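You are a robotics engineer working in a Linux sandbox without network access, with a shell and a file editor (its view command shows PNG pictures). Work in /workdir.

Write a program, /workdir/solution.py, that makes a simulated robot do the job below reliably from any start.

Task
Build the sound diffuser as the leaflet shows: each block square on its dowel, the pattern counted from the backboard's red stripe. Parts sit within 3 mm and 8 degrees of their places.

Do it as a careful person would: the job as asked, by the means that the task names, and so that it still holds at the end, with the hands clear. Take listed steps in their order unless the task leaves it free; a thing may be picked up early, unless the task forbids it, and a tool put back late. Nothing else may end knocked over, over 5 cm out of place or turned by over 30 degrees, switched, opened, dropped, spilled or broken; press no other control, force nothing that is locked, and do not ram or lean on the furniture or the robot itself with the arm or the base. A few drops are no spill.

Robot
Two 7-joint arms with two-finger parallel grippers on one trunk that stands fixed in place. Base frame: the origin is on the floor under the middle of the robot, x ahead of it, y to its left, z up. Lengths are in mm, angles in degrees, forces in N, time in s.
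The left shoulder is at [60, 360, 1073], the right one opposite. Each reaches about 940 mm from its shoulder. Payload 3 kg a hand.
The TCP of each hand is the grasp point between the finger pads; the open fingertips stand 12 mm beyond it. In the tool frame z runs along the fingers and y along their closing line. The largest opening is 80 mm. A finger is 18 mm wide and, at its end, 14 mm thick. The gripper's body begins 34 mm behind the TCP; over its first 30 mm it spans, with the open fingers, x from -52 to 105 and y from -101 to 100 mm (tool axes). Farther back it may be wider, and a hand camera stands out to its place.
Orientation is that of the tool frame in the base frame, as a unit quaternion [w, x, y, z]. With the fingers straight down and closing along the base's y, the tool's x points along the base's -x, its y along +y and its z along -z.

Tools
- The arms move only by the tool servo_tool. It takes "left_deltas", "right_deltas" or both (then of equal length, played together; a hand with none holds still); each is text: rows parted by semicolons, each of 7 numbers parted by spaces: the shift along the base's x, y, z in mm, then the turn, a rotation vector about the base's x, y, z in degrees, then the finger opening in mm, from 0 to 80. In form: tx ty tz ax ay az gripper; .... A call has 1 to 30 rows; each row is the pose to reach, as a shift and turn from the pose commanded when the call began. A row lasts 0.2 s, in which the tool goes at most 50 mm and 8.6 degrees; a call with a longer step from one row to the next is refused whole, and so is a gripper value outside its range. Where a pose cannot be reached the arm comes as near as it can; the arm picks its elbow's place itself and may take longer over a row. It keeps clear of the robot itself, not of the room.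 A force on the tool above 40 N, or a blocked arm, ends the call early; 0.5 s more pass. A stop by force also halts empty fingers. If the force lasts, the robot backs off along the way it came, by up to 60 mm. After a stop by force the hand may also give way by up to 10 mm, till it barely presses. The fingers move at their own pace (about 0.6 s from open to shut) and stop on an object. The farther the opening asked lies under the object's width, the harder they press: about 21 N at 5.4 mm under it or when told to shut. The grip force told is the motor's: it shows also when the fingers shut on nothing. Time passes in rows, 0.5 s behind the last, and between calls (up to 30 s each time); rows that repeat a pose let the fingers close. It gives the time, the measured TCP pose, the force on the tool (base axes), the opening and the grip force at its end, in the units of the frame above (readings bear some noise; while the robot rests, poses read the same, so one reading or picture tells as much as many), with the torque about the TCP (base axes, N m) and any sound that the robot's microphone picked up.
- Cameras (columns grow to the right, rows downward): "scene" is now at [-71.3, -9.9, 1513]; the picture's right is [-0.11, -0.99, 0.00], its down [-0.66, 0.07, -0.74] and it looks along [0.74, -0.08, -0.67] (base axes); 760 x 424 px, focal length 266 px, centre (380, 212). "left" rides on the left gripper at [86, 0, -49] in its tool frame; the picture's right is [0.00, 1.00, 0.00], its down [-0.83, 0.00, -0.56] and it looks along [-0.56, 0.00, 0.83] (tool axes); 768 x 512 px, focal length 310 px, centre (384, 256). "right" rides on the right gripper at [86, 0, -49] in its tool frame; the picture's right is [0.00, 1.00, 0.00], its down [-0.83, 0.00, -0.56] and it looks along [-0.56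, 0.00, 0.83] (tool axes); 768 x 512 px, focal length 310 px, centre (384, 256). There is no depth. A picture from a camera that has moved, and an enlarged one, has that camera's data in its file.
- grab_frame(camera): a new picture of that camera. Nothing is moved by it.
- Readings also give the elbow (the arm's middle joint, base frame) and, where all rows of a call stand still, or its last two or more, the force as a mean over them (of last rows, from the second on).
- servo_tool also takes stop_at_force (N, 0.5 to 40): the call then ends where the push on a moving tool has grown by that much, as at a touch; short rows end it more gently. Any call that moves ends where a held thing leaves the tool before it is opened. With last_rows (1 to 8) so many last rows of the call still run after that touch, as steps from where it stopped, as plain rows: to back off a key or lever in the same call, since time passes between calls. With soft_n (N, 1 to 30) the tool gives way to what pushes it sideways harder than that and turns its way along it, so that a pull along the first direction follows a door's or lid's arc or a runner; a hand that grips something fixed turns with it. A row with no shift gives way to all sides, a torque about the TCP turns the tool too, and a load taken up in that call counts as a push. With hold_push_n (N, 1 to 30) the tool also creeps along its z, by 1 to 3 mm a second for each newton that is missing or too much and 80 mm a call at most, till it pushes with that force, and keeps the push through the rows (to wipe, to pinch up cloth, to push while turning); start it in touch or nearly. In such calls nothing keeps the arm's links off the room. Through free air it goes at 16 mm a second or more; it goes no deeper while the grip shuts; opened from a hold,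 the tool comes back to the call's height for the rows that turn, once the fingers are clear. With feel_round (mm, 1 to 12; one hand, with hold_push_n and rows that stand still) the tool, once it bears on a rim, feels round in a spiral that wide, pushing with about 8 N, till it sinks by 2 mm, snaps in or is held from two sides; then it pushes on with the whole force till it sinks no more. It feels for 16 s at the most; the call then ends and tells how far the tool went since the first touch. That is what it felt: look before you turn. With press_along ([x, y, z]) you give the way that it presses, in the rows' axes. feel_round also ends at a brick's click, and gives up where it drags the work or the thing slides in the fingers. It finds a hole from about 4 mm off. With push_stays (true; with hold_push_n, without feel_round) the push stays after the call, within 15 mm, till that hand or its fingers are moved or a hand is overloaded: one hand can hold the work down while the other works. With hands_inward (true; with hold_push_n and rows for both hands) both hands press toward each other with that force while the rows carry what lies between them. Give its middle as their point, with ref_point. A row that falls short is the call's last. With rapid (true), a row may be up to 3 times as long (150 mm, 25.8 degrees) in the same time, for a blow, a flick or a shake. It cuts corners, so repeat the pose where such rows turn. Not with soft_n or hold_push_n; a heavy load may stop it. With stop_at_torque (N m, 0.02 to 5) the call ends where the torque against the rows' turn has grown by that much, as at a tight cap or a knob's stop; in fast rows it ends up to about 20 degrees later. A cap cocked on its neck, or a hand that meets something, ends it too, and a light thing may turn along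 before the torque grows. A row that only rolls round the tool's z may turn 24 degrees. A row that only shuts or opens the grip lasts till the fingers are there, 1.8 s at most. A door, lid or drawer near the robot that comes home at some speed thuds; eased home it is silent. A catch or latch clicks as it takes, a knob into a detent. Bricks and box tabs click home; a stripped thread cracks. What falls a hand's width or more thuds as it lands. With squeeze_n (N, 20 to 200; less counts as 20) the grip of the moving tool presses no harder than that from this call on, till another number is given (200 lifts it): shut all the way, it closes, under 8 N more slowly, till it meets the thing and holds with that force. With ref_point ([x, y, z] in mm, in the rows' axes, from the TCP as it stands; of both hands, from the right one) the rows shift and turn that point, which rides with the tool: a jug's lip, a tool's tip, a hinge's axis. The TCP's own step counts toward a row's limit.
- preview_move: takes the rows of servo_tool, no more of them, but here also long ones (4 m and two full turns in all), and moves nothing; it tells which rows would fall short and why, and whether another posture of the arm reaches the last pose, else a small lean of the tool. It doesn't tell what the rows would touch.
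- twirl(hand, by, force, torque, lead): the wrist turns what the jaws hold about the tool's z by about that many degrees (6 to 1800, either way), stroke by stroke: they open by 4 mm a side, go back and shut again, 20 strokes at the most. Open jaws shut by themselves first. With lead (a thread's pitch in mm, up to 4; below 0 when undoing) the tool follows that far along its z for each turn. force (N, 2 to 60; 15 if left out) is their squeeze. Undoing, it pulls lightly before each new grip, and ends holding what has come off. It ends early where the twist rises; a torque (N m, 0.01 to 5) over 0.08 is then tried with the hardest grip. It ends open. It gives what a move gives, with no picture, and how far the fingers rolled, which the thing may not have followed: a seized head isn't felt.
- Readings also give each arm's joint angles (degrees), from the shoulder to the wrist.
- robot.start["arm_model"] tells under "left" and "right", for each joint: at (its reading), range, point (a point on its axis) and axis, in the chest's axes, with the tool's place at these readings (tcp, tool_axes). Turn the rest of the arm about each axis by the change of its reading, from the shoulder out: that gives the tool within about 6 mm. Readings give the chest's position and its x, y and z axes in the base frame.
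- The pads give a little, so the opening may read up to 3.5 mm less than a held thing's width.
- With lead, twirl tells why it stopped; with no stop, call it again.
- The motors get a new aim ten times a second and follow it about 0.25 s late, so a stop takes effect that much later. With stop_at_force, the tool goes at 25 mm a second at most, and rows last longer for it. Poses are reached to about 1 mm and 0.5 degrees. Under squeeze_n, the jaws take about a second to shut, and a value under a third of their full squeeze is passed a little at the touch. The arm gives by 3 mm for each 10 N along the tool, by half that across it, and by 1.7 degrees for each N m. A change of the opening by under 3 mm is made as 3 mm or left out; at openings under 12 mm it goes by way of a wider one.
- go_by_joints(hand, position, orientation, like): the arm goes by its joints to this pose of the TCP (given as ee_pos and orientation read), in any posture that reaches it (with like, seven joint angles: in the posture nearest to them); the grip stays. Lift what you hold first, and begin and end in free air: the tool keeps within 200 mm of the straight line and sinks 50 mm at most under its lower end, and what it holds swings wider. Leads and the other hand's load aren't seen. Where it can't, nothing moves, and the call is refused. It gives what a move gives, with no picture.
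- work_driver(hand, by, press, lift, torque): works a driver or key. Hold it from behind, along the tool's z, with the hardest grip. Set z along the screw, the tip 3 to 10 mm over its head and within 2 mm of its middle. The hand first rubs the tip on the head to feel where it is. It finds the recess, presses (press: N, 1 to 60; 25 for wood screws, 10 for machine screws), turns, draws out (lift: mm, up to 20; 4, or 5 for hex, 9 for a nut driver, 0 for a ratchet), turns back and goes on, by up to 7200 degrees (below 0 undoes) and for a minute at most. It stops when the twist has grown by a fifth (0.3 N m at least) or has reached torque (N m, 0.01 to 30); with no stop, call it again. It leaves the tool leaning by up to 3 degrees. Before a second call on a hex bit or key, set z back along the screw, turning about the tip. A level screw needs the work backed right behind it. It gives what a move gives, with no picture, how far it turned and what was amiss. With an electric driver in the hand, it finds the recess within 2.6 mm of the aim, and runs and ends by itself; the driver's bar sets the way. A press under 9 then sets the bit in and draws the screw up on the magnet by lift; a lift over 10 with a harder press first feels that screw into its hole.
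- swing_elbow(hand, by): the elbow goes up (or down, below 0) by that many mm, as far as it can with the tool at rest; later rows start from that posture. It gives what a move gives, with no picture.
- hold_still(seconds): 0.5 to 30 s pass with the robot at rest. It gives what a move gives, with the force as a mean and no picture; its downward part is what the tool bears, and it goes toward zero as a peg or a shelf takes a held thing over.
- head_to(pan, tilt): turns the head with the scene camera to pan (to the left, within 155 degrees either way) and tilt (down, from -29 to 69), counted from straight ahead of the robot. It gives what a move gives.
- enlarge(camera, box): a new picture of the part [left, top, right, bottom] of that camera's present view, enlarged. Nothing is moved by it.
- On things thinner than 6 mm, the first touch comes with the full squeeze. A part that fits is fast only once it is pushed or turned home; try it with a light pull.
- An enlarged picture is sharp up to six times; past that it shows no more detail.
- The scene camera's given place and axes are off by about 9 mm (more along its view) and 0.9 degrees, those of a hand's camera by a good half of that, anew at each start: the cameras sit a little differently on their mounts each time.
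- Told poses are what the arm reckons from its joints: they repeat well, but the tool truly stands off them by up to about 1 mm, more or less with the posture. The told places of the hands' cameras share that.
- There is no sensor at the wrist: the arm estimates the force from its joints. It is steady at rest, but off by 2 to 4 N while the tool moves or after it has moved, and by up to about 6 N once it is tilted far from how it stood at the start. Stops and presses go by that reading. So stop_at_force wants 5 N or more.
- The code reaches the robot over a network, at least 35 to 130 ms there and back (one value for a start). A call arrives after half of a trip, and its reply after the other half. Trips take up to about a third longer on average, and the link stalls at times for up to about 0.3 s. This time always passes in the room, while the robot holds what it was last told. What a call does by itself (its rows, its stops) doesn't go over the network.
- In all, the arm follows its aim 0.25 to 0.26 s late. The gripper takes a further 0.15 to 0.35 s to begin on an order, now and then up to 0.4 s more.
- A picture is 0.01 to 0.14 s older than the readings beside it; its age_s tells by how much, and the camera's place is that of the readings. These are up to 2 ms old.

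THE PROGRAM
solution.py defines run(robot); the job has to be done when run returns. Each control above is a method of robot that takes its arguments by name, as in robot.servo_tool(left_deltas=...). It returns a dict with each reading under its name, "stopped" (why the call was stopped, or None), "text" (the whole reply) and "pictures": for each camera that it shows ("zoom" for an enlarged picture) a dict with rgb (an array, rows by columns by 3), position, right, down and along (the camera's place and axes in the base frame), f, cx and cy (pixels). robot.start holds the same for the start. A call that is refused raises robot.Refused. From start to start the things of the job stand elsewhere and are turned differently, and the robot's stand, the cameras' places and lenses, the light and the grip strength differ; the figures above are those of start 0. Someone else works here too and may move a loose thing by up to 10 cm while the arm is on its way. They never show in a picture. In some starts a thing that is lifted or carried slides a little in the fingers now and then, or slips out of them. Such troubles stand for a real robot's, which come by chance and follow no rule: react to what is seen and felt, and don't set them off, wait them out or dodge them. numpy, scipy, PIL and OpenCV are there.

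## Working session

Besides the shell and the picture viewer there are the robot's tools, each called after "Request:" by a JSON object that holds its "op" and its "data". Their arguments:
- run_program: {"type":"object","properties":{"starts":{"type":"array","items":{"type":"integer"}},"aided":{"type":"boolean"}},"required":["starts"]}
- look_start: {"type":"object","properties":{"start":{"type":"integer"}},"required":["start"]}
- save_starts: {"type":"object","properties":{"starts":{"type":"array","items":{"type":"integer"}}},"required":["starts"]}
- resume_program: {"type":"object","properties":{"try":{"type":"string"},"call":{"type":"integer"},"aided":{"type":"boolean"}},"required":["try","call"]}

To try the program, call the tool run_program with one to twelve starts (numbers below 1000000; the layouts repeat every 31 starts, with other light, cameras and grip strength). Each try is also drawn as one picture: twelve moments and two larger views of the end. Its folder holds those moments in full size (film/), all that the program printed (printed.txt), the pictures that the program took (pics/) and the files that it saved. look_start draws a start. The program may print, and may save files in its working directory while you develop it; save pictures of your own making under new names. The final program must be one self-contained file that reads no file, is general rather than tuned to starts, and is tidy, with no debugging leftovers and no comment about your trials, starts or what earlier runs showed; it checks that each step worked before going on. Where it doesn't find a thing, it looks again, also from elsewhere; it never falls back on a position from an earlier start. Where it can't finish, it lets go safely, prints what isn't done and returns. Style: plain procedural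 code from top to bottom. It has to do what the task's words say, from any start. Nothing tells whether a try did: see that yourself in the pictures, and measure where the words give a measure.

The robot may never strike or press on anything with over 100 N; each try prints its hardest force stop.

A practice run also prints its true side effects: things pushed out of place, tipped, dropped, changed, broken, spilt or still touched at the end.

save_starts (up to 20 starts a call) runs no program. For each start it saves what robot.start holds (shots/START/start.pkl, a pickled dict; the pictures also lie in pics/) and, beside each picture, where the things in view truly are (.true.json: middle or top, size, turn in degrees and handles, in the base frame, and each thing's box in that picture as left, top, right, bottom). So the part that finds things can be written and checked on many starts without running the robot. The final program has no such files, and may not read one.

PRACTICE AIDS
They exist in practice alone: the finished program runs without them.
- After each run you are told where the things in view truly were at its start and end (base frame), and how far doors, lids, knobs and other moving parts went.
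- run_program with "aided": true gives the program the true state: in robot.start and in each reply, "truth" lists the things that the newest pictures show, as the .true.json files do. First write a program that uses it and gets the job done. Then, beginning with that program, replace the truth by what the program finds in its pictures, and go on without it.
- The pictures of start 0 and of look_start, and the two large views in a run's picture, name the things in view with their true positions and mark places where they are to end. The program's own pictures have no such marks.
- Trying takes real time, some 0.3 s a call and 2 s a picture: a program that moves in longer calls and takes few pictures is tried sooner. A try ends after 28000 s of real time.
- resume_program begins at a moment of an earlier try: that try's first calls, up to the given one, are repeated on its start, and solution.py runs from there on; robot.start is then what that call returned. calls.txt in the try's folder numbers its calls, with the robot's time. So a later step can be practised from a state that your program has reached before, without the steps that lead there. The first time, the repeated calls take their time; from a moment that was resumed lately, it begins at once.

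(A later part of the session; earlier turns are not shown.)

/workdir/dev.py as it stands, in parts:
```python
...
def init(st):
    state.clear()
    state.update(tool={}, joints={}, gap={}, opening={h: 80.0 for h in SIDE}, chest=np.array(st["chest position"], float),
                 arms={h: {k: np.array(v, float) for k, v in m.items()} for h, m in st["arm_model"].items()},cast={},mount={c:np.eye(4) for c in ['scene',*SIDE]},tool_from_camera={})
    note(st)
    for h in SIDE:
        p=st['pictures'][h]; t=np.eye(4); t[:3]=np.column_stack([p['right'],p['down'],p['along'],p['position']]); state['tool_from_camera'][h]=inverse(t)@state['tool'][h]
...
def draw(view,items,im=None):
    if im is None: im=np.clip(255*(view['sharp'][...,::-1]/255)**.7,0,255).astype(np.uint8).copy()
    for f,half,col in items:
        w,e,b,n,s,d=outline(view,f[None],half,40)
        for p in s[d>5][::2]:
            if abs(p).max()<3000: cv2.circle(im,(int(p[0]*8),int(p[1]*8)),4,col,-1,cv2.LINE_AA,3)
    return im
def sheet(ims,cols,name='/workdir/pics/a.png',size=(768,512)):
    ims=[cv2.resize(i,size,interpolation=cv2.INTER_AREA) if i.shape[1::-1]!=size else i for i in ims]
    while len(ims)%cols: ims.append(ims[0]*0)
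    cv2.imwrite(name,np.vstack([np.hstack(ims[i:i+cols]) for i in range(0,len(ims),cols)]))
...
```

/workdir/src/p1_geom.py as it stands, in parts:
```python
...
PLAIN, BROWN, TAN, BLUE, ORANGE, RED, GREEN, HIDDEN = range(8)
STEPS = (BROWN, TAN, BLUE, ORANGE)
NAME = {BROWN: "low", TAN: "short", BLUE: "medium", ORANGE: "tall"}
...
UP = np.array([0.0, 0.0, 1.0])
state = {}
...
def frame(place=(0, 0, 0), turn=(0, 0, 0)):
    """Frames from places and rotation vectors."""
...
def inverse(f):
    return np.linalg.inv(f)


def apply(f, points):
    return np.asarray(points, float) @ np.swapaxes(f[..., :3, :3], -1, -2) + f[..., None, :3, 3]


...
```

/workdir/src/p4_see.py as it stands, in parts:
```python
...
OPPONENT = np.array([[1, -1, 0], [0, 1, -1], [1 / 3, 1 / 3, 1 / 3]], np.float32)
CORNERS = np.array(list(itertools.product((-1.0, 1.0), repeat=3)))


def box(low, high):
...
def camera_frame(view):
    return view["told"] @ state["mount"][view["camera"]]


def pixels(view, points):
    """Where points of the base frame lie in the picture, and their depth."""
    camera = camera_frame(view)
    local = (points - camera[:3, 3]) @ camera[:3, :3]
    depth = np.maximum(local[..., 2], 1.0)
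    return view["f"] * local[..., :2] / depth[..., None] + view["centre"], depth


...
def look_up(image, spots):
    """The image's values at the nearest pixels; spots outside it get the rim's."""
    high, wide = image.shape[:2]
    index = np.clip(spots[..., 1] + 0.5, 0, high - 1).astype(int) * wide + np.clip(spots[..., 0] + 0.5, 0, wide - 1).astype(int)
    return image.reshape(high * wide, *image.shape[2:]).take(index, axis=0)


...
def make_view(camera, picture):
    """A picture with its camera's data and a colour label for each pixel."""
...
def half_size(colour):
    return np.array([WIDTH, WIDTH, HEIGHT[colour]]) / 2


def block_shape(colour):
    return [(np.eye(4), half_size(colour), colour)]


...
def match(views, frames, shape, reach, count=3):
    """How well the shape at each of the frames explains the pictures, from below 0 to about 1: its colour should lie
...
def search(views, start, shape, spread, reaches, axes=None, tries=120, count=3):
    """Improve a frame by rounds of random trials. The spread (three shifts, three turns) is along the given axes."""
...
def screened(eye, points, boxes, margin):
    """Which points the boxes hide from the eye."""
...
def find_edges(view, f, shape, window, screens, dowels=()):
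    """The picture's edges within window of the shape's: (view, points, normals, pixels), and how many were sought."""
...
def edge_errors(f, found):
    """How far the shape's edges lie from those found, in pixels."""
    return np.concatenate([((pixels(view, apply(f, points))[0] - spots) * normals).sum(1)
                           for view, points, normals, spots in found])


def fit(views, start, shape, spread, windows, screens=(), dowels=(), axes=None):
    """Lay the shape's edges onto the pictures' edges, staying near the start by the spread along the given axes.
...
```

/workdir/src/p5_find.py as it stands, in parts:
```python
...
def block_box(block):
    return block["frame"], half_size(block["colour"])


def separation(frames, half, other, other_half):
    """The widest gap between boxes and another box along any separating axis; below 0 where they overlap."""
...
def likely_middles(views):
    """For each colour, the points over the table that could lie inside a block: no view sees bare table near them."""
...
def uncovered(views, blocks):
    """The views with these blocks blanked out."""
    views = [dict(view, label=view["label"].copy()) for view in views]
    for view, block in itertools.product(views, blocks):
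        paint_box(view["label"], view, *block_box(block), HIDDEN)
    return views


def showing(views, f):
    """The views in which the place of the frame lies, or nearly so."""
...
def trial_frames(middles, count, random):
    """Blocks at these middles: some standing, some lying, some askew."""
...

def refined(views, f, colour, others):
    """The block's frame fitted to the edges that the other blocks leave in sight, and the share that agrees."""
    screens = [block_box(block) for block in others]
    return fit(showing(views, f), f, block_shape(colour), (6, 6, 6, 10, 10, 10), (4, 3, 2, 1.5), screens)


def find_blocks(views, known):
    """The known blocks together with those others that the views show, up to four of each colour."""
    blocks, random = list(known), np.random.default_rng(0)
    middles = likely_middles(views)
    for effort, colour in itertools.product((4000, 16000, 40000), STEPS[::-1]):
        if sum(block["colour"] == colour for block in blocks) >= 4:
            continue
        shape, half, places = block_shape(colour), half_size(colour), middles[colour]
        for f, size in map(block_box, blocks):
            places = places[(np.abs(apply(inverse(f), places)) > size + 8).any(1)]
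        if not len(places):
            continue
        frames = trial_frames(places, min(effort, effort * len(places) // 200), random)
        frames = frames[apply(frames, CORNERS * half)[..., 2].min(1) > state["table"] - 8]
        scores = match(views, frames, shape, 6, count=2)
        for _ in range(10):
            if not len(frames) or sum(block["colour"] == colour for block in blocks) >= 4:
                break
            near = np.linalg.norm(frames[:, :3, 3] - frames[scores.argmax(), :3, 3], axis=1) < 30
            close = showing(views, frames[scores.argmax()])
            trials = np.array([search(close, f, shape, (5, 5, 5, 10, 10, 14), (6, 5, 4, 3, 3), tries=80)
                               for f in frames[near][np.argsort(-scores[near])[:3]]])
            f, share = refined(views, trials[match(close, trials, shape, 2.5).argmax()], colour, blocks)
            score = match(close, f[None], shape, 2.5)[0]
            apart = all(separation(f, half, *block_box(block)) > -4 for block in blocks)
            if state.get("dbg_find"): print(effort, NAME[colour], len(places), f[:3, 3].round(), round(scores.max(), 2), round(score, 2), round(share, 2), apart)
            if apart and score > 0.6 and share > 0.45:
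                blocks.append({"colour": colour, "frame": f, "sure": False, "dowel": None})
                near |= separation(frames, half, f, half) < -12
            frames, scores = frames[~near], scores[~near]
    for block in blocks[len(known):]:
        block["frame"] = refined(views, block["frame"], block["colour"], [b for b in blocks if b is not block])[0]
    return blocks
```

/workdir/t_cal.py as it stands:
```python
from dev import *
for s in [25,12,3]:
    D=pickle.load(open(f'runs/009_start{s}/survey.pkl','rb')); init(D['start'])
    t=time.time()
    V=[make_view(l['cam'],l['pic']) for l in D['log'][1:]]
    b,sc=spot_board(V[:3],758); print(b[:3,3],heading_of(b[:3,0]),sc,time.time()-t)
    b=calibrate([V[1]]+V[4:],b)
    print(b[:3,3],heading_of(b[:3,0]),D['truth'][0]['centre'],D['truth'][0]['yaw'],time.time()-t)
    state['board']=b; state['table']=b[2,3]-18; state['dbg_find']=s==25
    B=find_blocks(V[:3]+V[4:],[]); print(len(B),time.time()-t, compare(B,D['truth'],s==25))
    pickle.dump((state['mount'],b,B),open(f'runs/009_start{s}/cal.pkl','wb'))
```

```bash
cd /workdir; python3 - <<'E'
s=open('src/p5_find.py').read()
i=s.index('def refined(')
s=s[:i]+'''def refined(views, f, colour, others):
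    """The block's frame fitted to the edges that the other blocks leave in sight."""
    screens = [block_box(block) for block in others]
    return fit(showing(views, f), f, block_shape(colour), (6, 6, 6, 10, 10, 10), (4, 3, 2, 1.5), screens)[0]


def evidence(views, f, colour, others):
    """How surely the views show this block here, from 0 to 1: its edges are the picture's, its inside has its colour."""
    screens = [block_box(block) for block in others]
    agree = sought = own = shown = 0
    for view in showing(views, f):
        found, count = find_edges(view, f, block_shape(colour), 6, screens)
        scale = view["f"] / pixels(view, f[:3, 3])[1]
        agree += (np.abs(edge_errors(f, [found])) < max(1.2 * scale, 1.2)).sum()
        sought += count
        points = apply(f, LATTICE * (half_size(colour) - 4))
        labels = look_up(view["label"], pixels(view, points)[0])[~screened(camera_frame(view)[:3, 3], points, screens, 1)]
        own += (labels == colour).sum()
        shown += (labels != HIDDEN).sum()
    return agree / (sought + 8) * own / (shown + 1)


def best_block_near(views, middles, colour, others, random):
    """The block of this colour that best fits the views round these points, and the evidence for it."""
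    shape = block_shape(colour)
    frames = trial_frames(middles, 700, random)
    close = showing(views, frames[0])
    scores = match(close, frames, shape, 5, count=2)
    kinds = np.digitize(np.abs(frames[:, 2, 2]), (0.01, 0.99))
    starts = [frames[np.where(kinds == kind, scores, -9).argmax()] for kind in range(3)]
    trials = np.array([search(close, f, shape, (4, 4, 4, 6, 6, 10), (5, 4, 3, 3), tries=80) for f in starts])
    scores = match(close, trials, shape, 2.5)
    fits = [refined(views, f, colour, others) for f in trials[scores > scores.max() - 0.12]]
    return max(((evidence(views, f, colour, others), f) for f in fits), key=lambda pair: pair[0])


def is_supported(f, half, blocks):
    """Whether a block here would rest on the table, on something flat or on another block."""
    lowest = apply(f, CORNERS * half)[:, 2].min() - state["table"]
    gaps = [separation(f, half, *block_box(block)) for block in blocks]
    return lowest > -6 and min(gaps, default=9) > -4 and (lowest < 38 or min(gaps, default=9) < 4)


def find_blocks(views, known):
    """The known blocks together with those others that the views show, up to four of each colour."""
    blocks, random = list(known), np.random.default_rng(0)
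    middles = likely_middles(views)
    for (effort, enough), colour in itertools.product(((4000, 0.7), (12000, 0.6), (30000, 0.45)), STEPS[::-1]):
        half, places = half_size(colour), middles[colour]
        missing = 4 - sum(block["colour"] == colour for block in blocks)
        for f, size in map(block_box, blocks):
            places = places[(np.abs(apply(inverse(f), places)) > size + 8).any(1)]
        if not missing or not len(places):
            continue
        frames = trial_frames(places, min(effort, 10 * len(places)), random)
        lowest = apply(frames, CORNERS * half)[..., 2].min(1) - state["table"]
        scores = match(uncovered(views, blocks), frames, block_shape(colour), 6, count=2) - 0.15 * (np.abs(lowest - 10) > 18)
        finds = []
        while len(frames) and len(finds) < missing + 6 and sum(score > enough + 0.1 for score, _ in finds) < missing:
            middle = frames[scores.argmax(), :3, 3]
            around = np.vstack([middle, places[np.linalg.norm(places - middle, axis=1) < 18]])
            finds.append(best_block_near(views, around, colour, blocks, random))
            if state.get("dbg_find"): print(effort, NAME[colour], len(places), finds[-1][1][:3, 3].round(), round(scores.max(), 2), round(finds[-1][0], 2))
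            keep = np.linalg.norm(frames[:, :3, 3] - middle, axis=1) > 25
            keep &= (np.abs(apply(inverse(finds[-1][1]), frames[:, :3, 3])) > half + 8).any(1)
            frames, scores = frames[keep], scores[keep]
        for score, f in sorted(finds, key=lambda pair: -pair[0]):
            if missing and score > enough and is_supported(f, half, blocks):
                blocks.append({"colour": colour, "frame": f, "sure": False, "dowel": None})
                missing -= 1
    for block in blocks[len(known):]:
        block["frame"] = refined(views, block["frame"], block["colour"], [b for b in blocks if b is not block])
    return blocks

'''
open('src/p5_find.py','w').write(s)
s=open('src/p4_see.py').read()
s=s.replace('''repeat=3)))
''','''repeat=3)))
LATTICE = np.array(list(itertools.product((-1.0, 0.0, 1.0), repeat=3)))
''',1)
open('src/p4_see.py','w').write(s)
E
sed -i "s/state\['dbg_find'\]=s==25/state['dbg_find']=s==12/; s/D\['truth'\],s==25/D['truth'],False/" t_cal.py
echo "    print([round(evidence(V[:3]+V[4:],x['frame'],x['colour'],[o for o in B if o is not x]),2) for x in B])" >> t_cal.py; python3 t_cal.py | sed 's/np.float64//g'
```

```text
[748.96 -56.14 753.63] -84.50538319490124 0.8779778356793561 1.1680185794830322
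[768.76 -66.63 756.67] -85.96916192662869 [769.0, -66.0, 756.0] -86.0 2.646361827850342
16 13.14793062210083 2.123981891574772
[(0.81), (0.86), (0.85), (0.86), (0.83), (0.85), (0.77), (0.89), (0.85), (0.74), (0.84), (0.68), (0.86), (0.76), (0.7), (0.67)]
[749.87  15.56 755.3 ] -84.51456489477229 0.8249158249158249 1.1513111591339111
[789.21  23.87 757.96] -85.09404165396046 [790.0, 23.0, 756.0] -85.0 2.6699905395507812
4000 tall 2472 [773. 213. 802.] 0.92 0.87
4000 tall 2472 [730. 510. 793.] 0.76 0.64
4000 tall 2472 [ 685. -134.  792.] 0.75 0.84
4000 tall 2472 [ 785. -330.  801.] 0.66 0.5
4000 tall 2472 [ 883. -522.  783.] 0.39 0.06
4000 tall 2472 [742. 520. 782.] 0.37 0.28
4000 tall 2472 [701. 492. 828.] 0.34 0.35
4000 tall 2472 [ 912. -486.  778.] 0.33 0.02
4000 tall 2472 [719. 197. 864.] 0.31 0.15
4000 tall 2472 [ 754. -319.  833.] 0.28 0.18
4000 medium 1576 [ 781. -261.  789.] 0.94 0.81
4000 medium 1576 [778. 291. 790.] 0.86 0.78
4000 medium 1576 [801. 405. 780.] 0.83 0.82
4000 medium 1576 [ 859. -425.  774.] 0.61 0.53
4000 medium 1576 [ 846. -427.  789.] 0.47 0.21
4000 medium 1576 [ 860. -456.  783.] 0.43 0.18
4000 medium 1576 [ 876. -439.  780.] 0.42 0.19
4000 medium 1576 [ 883. -460.  761.] 0.41 0.13
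4000 medium 1576 [ 893. -486.  755.] 0.29 0.08
4000 medium 1576 [ 844. -441.  797.] 0.25 0.15
4000 short 14213 [627. 296. 777.] 0.79 0.78
4000 short 14213 [ 647. -243.  777.] 0.77 0.85
4000 short 14213 [ 956. -440.  777.] 0.73 0.38
4000 short 14213 [700. 296. 777.] 0.68 0.79
4000 short 14213 [ 964. -523.  774.] 0.67 0.29
4000 short 14213 [ 835. -488.  803.] 0.66 0.24
4000 short 14213 [ 822. -683.  764.] 0.66 0.21
4000 short 14213 [ 978. -503.  768.] 0.66 0.36
4000 short 14213 [ 833. -650.  753.] 0.66 0.16
4000 short 14213 [ 926. -459.  803.] 0.65 0.27
4000 low 2788 [695. 218. 764.] 0.96 0.86
4000 low 2788 [941. 770. 777.] 0.86 0.39
4000 low 2788 [942. 733. 773.] 0.82 0.43
4000 low 2788 [592. 138. 755.] 0.78 0.88
4000 low 2788 [943. 688. 773.] 0.77 0.38
4000 low 2788 [ 703. -363.  764.] 0.72 0.81
4000 low 2788 [958. 762. 764.] 0.72 0.44
4000 low 2788 [941. 650. 780.] 0.71 0.32
4000 low 2788 [ 573. -278.  760.] 0.68 0.77
4000 low 2788 [952. 732. 764.] 0.68 0.39
12000 tall 1733 [730. 510. 794.] 0.91 0.65
12000 tall 1733 [ 785. -330.  801.] 0.91 0.63
12000 tall 1733 [ 783. -330.  804.] 0.52 0.54
12000 tall 1733 [732. 512. 787.] 0.46 0.34
12000 tall 1733 [ 885. -514.  776.] 0.41 0.05
12000 tall 1733 [ 794. -333.  792.] 0.39 0.26
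12000 tall 1733 [719. 504. 805.] 0.37 0.39
12000 tall 1733 [755. 529. 762.] 0.29 0.15
12000 medium 928 [ 859. -425.  774.] 0.73 0.77
12000 short 13693 [ 732. -498.  766.] 0.85 0.66
12000 short 13693 [ 975. -441.  767.] 0.76 0.41
12000 short 13693 [ 915. -438.  788.] 0.74 0.35
12000 short 13693 [ 967. -485.  773.] 0.72 0.26
12000 short 13693 [ 827. -691.  761.] 0.7 0.2
12000 short 13693 [ 823. -485.  767.] 0.69 0.28
12000 short 13693 [ 821. -587.  759.] 0.68 0.24
16 11.870736122131348 1.5363817960754318
[(0.87), (0.84), (0.84), (0.81), (0.84), (0.85), (0.83), (0.79), (0.88), (0.86), (0.81), (0.77), (0.64), (0.65), (0.77), (0.65)]
[757.54 -15.22 755.8 ] -89.77240214096409 0.9432918395573997 1.0964369773864746
[742.88 -20.27 756.31] -90.07408579641834 [743.0, -20.0, 756.0] -90.0 2.5707309246063232
16 12.75839352607727 1.8441783071270947
[(0.87), (0.82), (0.92), (0.91), (0.87), (0.89), (0.89), (0.88), (0.87), (0.83), (0.77), (0.83), (0.81), (0.84), (0.88), (0.87)]
```

```bash
cd /workdir; cat > t_leaf.py <<'E'
from dev import *
def sheet_corners(view):
    paper = cv2.GaussianBlur(view["sharp"].min(2), (0, 0), 1)
    level = 0.8 * np.percentile(paper, 93)
    mask = cv2.morphologyEx(np.uint8(paper > level), cv2.MORPH_CLOSE, np.ones((5, 5), np.uint8))
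    mask = cv2.morphologyEx(mask, cv2.MORPH_OPEN, np.ones((3, 3), np.uint8))
    c = max(cv2.findContours(mask, cv2.RETR_EXTERNAL, cv2.CHAIN_APPROX_NONE)[0], key=cv2.contourArea)
    q = cv2.approxPolyN(cv2.convexHull(c).astype(np.float32), 4).reshape(4, 2)
    return q
ims=[]
for s in [25,12,3]:
    D=pickle.load(open(f'runs/009_start{s}/survey.pkl','rb')); init(D['start'])
    V=[make_view(l['cam'],l['pic']) for l in D['log'][1:5]]
    state['mount'],b,B=pickle.load(open(f'runs/009_start{s}/cal.pkl','rb'))
    v=V[3]; q=sheet_corners(v); d=q-q.mean(0); q=q[np.argsort(np.arctan2(d[:,1],d[:,0]))]  # TL TR BR BL
    def model(p):
        f=frame([p[0],p[1],b[2,3]-18+p[6]],UP*p[2])@frame(turn=(0,p[3],0))
        return apply(f,[[0,p[4]/2,p[5]],[0,-p[4]/2,p[5]],[0,-p[4]/2,0],[0,p[4]/2,0]])
    r=least_squares(lambda p:np.r_[(pixels(v,model(p))[0]-q).ravel(),p[6]-2],[1000,0,0,20,400,300,0]); print(r.x,np.abs(r.fun).max(),b[:3,3])
    H=cv2.getPerspectiveTransform(q,np.float32([[0,0],[800,0],[800,600],[0,600]]))
    ims+= [draw(v,[]),cv2.warpPerspective(np.clip(v['sharp'],0,255).astype(np.uint8)[...,::-1],H,(800,600))]
    print([(n,v['tone'][y,x]) for n,y,x in []])
sheet([ims[0],ims[1],ims[3],ims[5]],2,size=(800,600))
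E
python3 t_leaf.py
```

```text
[1018.98  -20.59   10.63   30.72  423.5   301.92    2.  ] 0.21695362875118462 [768.76 -66.63 756.67]
[]
[993.45  20.9    6.95  42.54 427.84 315.93   2.  ] 25.723657563435324 [789.21  23.87 757.96]
[]
[968.74  26.75   1.89  30.73 422.15 303.66   2.  ] 1.736383686352724 [742.88 -20.27 756.31]
[]
```

View /workdir/pics/a.png

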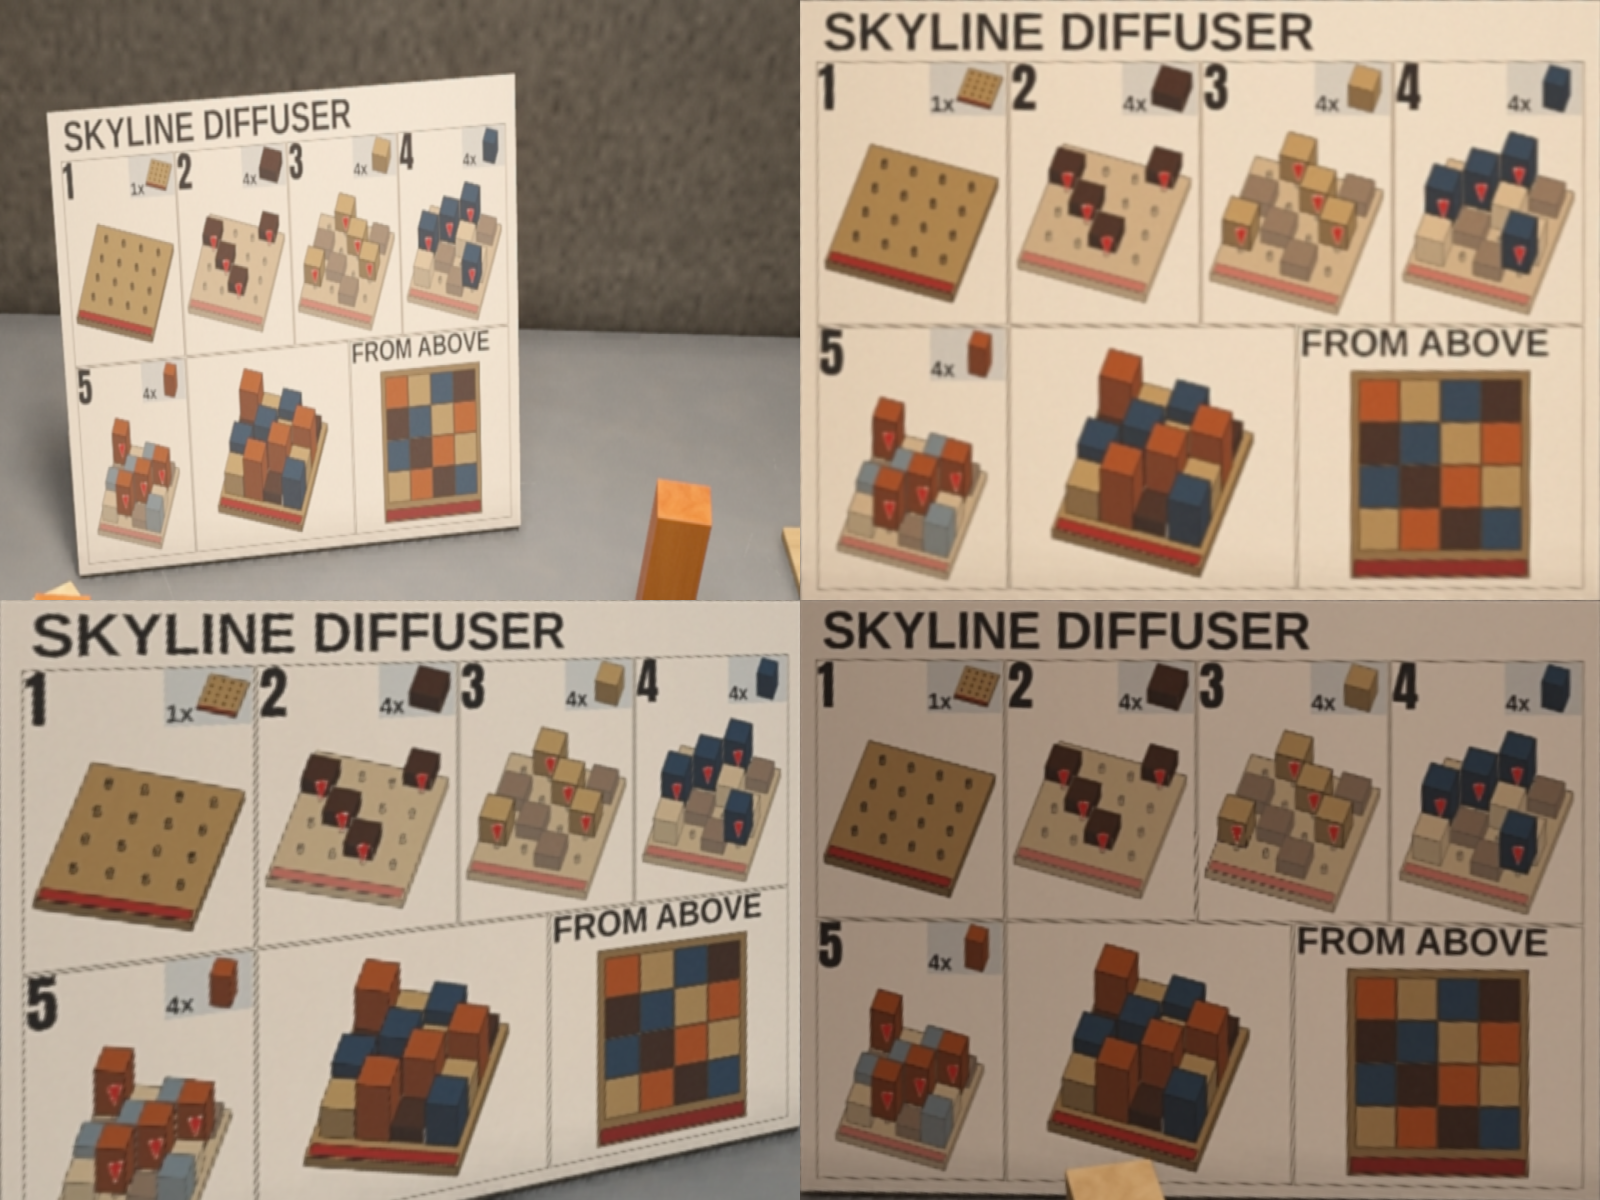

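```bash
cd /workdir && ls -la . src runs && cat src/p1_geom.py src/p2_arm.py src/p3_move.py
```

```text
.:
total 84
drwxr-xr-x  7 agent agent  4096 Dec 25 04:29 .
drwxr-xr-x 22 root  root   4096 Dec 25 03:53 ..
-rw-r--r--  1 agent agent  1774 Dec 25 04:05 base.py
-rw-r--r--  1 agent agent  2262 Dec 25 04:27 dev.py
-rw-r--r--  1 agent agent  1034 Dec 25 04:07 ov.py
drwxr-xr-x  2 agent agent  4096 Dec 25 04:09 pics
-rw-r--r--  1 agent agent  1397 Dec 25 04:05 reach.py
drwxr-xr-x 11 agent agent  4096 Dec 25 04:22 runs
drwxr-xr-x 38 agent agent  4096 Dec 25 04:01 shots
-rw-r--r--  1 agent agent 11465 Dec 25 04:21 solution.py
drwxr-xr-x  2 agent agent  4096 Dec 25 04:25 src
drwxr-xr-x  3 agent agent  4096 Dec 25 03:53 start0
-rw-r--r--  1 agent agent  1106 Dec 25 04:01 stats.py
-rw-r--r--  1 agent agent   336 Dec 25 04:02 stats2.py
-rw-r--r--  1 agent agent   758 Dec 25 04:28 t_cal.py
-rw-r--r--  1 agent agent  3281 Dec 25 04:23 t_col.py
-rw-r--r--  1 agent agent  1323 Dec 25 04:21 t_ik.py
-rw-r--r--  1 agent agent  1479 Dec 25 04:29 t_leaf.py

runs:
total 44
drwxr-xr-x 11 agent agent 4096 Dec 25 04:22 .
drwxr-xr-x  7 agent agent 4096 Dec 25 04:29 ..
drwxr-xr-x  3 agent agent 4096 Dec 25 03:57 002_start1
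drwxr-xr-x  4 agent agent 4096 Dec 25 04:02 004_start0
drwxr-xr-x  4 agent agent 4096 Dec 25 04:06 005_start0
drwxr-xr-x  4 agent agent 4096 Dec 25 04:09 006_start25
drwxr-xr-x  4 agent agent 4096 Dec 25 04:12 007_start3
drwxr-xr-x  4 agent agent 4096 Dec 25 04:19 008_start1
drwxr-xr-x  4 agent agent 4096 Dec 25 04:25 009_start12
drwxr-xr-x  4 agent agent 4096 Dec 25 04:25 009_start25
drwxr-xr-x  4 agent agent 4096 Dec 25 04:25 009_start3

src:
total 52
drwxr-xr-x 2 agent agent  4096 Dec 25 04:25 .
drwxr-xr-x 7 agent agent  4096 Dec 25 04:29 ..
-rw-r--r-- 1 agent agent  2804 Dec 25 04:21 p1_geom.py
-rw-r--r-- 1 agent agent  3608 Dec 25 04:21 p2_arm.py
-rw-r--r-- 1 agent agent  2093 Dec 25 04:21 p3_move.py
-rw-r--r-- 1 agent agent 14085 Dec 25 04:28 p4_see.py
-rw-r--r-- 1 agent agent 10747 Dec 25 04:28 p5_find.py
-rw-r--r-- 1 agent agent  2960 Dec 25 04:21 t_collect.py
"""Build the skyline diffuser: read the leaflet, then set each block on its dowel, lowest blocks first."""
import itertools

import cv2
import numpy as np
from scipy.optimize import least_squares, linear_sum_assignment
from scipy.spatial.transform import Rotation

# Lengths are in mm and angles in degrees. A frame is a 4 x 4 pose matrix; most helpers also take stacks of them.
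# A block's frame has its origin in the middle and its z from the hole to the top.
# The board's frame lies in the middle of its upper face, with y pointing away from the red stripe.
PLAIN, BROWN, TAN, BLUE, ORANGE, RED, GREEN, HIDDEN = range(8)
STEPS = (BROWN, TAN, BLUE, ORANGE)
NAME = {BROWN: "low", TAN: "short", BLUE: "medium", ORANGE: "tall"}
HEIGHT = {BROWN: 30.0, TAN: 55.0, BLUE: 80.0, ORANGE: 105.0}
WIDTH = 44.0
BOARD_THICK, DOWEL_HEIGHT, DOWEL_RADIUS, PITCH = 18.0, 14.0, 4.0, 46.0
DOWELS = {(row, col): np.array([(col - 1.5) * PITCH, (row - 1.5) * PITCH + 10.0, 0.0])
          for row in range(4) for col in range(4)}
SIDE = {"left": 1, "right": -1}
UP = np.array([0.0, 0.0, 1.0])

state = {}


class Trouble(Exception):
    """A step did not go as planned; the table has to be looked over again."""


# ---------------------------------------------------------------- frames

def frame(place=(0, 0, 0), turn=(0, 0, 0)):
    """Frames from places and rotation vectors."""
    place, turn = np.broadcast_arrays(np.asarray(place, float), np.asarray(turn, float))
    out = np.zeros(place.shape[:-1] + (4, 4))
    out[..., :3, :3] = Rotation.from_rotvec(np.radians(turn.reshape(-1, 3))).as_matrix().reshape(place.shape + (3,))
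    out[..., :3, 3] = place
    out[..., 3, 3] = 1
    return out


def inverse(f):
    return np.linalg.inv(f)


def apply(f, points):
    return np.asarray(points, float) @ np.swapaxes(f[..., :3, :3], -1, -2) + f[..., None, :3, 3]


def turn_between(a, b):
    """The rotation vector that turns frame a into frame b."""
    rel = b[..., :3, :3] @ np.swapaxes(a[..., :3, :3], -1, -2)
    return Rotation.from_matrix(rel.reshape(-1, 3, 3)).as_rotvec(degrees=True).reshape(rel.shape[:-1])


def nudged(f, change):
    """The frame shifted by change[:3] and turned about its own origin by change[3:], both in base axes."""
    change = np.asarray(change, float)
    out = frame(turn=change[..., 3:]) @ f
    out[..., :3, 3] = f[..., :3, 3] + change[..., :3]
    return out


def raised(f, by):
    out = np.array(f)
    out[..., 2, 3] += by
    return out


def heading_of(vector):
    return np.degrees(np.arctan2(vector[..., 1], vector[..., 0]))


def tool_frame(place, heading, lean):
    """A tool that points down, its camera side toward heading and its fingers leaning that way by lean."""
    return frame(place, UP * heading) @ frame(turn=(0, -lean, 0)) @ frame(turn=(180, 0, 0))


# ---------------------------------------------------------------- the arms' kinematics

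def arm_frames(hand, joints):
    """For rows of joint angles: the tool's frames, and a point on each joint's axis with its direction."""
    model = state["arms"][hand]
    turn = np.tile(np.eye(3), (len(joints), 1, 1))
    shift = np.tile(state["chest"], (len(joints), 1))
    points, axes = np.zeros((2, len(joints), 7, 3))
    for i in range(7):
        points[:, i] = turn @ model["point"][i] + shift
        axes[:, i] = turn @ model["axis"][i]
        cross = np.cross(np.eye(3), model["axis"][i])
        angle = np.radians(joints[:, i] - model["at"][i])[:, None, None]
        turn = turn @ (np.eye(3) + np.sin(angle) * cross + (1 - np.cos(angle)) * (cross @ cross))
        shift = points[:, i] - turn @ model["point"][i]
    tools = np.tile(np.eye(4), (len(joints), 1, 1))
    tools[:, :3, :3] = turn @ model["tool_axes"].T
    tools[:, :3, 3] = turn @ model["tcp"] + shift
    return tools, points, axes


def joint_limits(hand):
    """The joints' ranges with a margin, the elbow kept up and a little bent."""
    low, high = state["arms"][hand]["range"].T + [[7.0], [-7.0]]
    low[2], high[2], low[3] = -50.0, 50.0, 34.0
    return low, high


def converge(hand, tools, joints, rounds, pull=0.0, free_roll=False):
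    """Damped least-squares steps toward the tool frames. Gives the joint angles and which of them arrived."""
    low, high = joint_limits(hand)
    if free_roll:
        low[6], high[6] = -720.0, 720.0
    joints = np.clip(joints, low, high)
    for done in range(rounds + 1):
        now, points, axes = arm_frames(hand, joints)
        error = np.hstack([tools[:, :3, 3] - now[:, :3, 3], 200 * np.radians(turn_between(now, tools))])
        size = np.linalg.norm(error, axis=1)
        if done == rounds:
            break
        error *= np.minimum(1, 80 / np.maximum(size, 1e-9))[:, None]
        columns = np.concatenate([np.cross(axes, now[:, None, :3, 3] - points), 200 * axes], 2)
        wish = np.zeros_like(joints)
        wish[:, 2] = -pull * np.radians(joints[:, 2])
        for _ in range(2):
            rest = error - np.einsum("nji,nj->ni", columns, wish)
            normal = np.swapaxes(columns, 1, 2) @ columns + (9 + 8 * size)[:, None, None] * np.eye(6)
            step = np.degrees(wish + (columns @ np.linalg.solve(normal, rest[..., None]))[..., 0])
            pinned = ((joints <= low) & (step < 0)) | ((joints >= high) & (step > 0))
            columns = columns * ~pinned[..., None]
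        joints = np.clip(joints + step, low, high)
    return joints, size < 0.7


def solve_arm(hand, tools):
    """Elbow-up joint angles for each tool frame, and which frames are in reach."""
    model = state["arms"][hand]
    joints = np.tile([0.0, 35.0, 0.0, 85.0, 0.0, 55.0, 0.0], (len(tools), 1))
    joints[:, 0] = heading_of(tools[:, :3, 3] - state["chest"] - model["point"][0]) * model["axis"][0, 2]
    now, _, axes = arm_frames(hand, joints)
    roll = heading_of(tools[:, :3, 1]) - heading_of(now[:, :3, 1])
    joints[:, 6] = roll * np.sign(axes[:, 6, 2])
    joints, _ = converge(hand, tools, joints, 14, pull=0.3, free_roll=True)
    middle = model["range"][6].mean()
    joints[:, 6] = (joints[:, 6] - middle + 180) % 360 - 180 + middle
    return converge(hand, tools, joints, 10)


def follow(hand, tools, joints, by):
    """The joint angles after the tools have risen by so much, and which of them got there."""
    for part in (0.33, 0.67, 1.0):
        joints, reached = converge(hand, raised(tools, part * by), joints, 4)
    return joints, reached


# ---------------------------------------------------------------- moving

def note(reply):
    """Keep the newest readings."""
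    for hand in SIDE:
        if hand + "_ee_pos" in reply:
            w, x, y, z = reply[hand + "_orientation"]
            state["tool"][hand] = frame(reply[hand + "_ee_pos"], Rotation.from_quat([x, y, z, w]).as_rotvec(degrees=True))
            state["joints"][hand] = np.array(reply[hand + "_joint angles"], float)
            state["gap"][hand] = reply[hand + "_finger_gap"]
    return reply


def send_rows(robot, hand, frames, **options):
    """One servo call through the frames. Gives the reason for a stop, or None."""
    aim = state["aim"][hand]
    rows = ["%.2f %.2f %.2f %.3f %.3f %.3f %.1f" % (*(f[:3, 3] - aim[:3, 3]), *turn_between(aim, f), state["opening"][hand])
            for f in frames]
    reply = note(robot.servo_tool(**{hand + "_deltas": "; ".join(rows)}, **options))
    tool = state["tool"][hand]
    miss = np.concatenate([tool[:3, 3] - frames[-1][:3, 3], turn_between(frames[-1], tool)])
    lost_track = reply["stopped"] or np.abs(miss).max() > 1.5
    state["aim"][hand] = tool if lost_track else nudged(frames[-1], 0.3 * miss)
    return reply["stopped"]


def glide(robot, hand, waypoints, step=40.0, rest=0, **options):
    """Move the tool straight from waypoint to waypoint. Gives the reason for a stop, or None."""
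    frames, last = [], state["aim"][hand]
    for goal in waypoints:
        change = np.concatenate([goal[:3, 3] - last[:3, 3], turn_between(last, goal)])
        count = int(max(np.linalg.norm(change[:3]) / step, np.linalg.norm(change[3:]) / 8.0)) + 1
        frames += [nudged(last, change * (i + 1) / count) for i in range(count)]
        last = goal
    frames += [last] * rest
    for first in range(0, len(frames), 21):
        stopped = send_rows(robot, hand, frames[first:first + 21], **options)
        if stopped:
            return stopped
    return None


def set_opening(robot, hand, opening):
    state["opening"][hand] = opening
    return glide(robot, hand, [state["aim"][hand]], rest=2)
```

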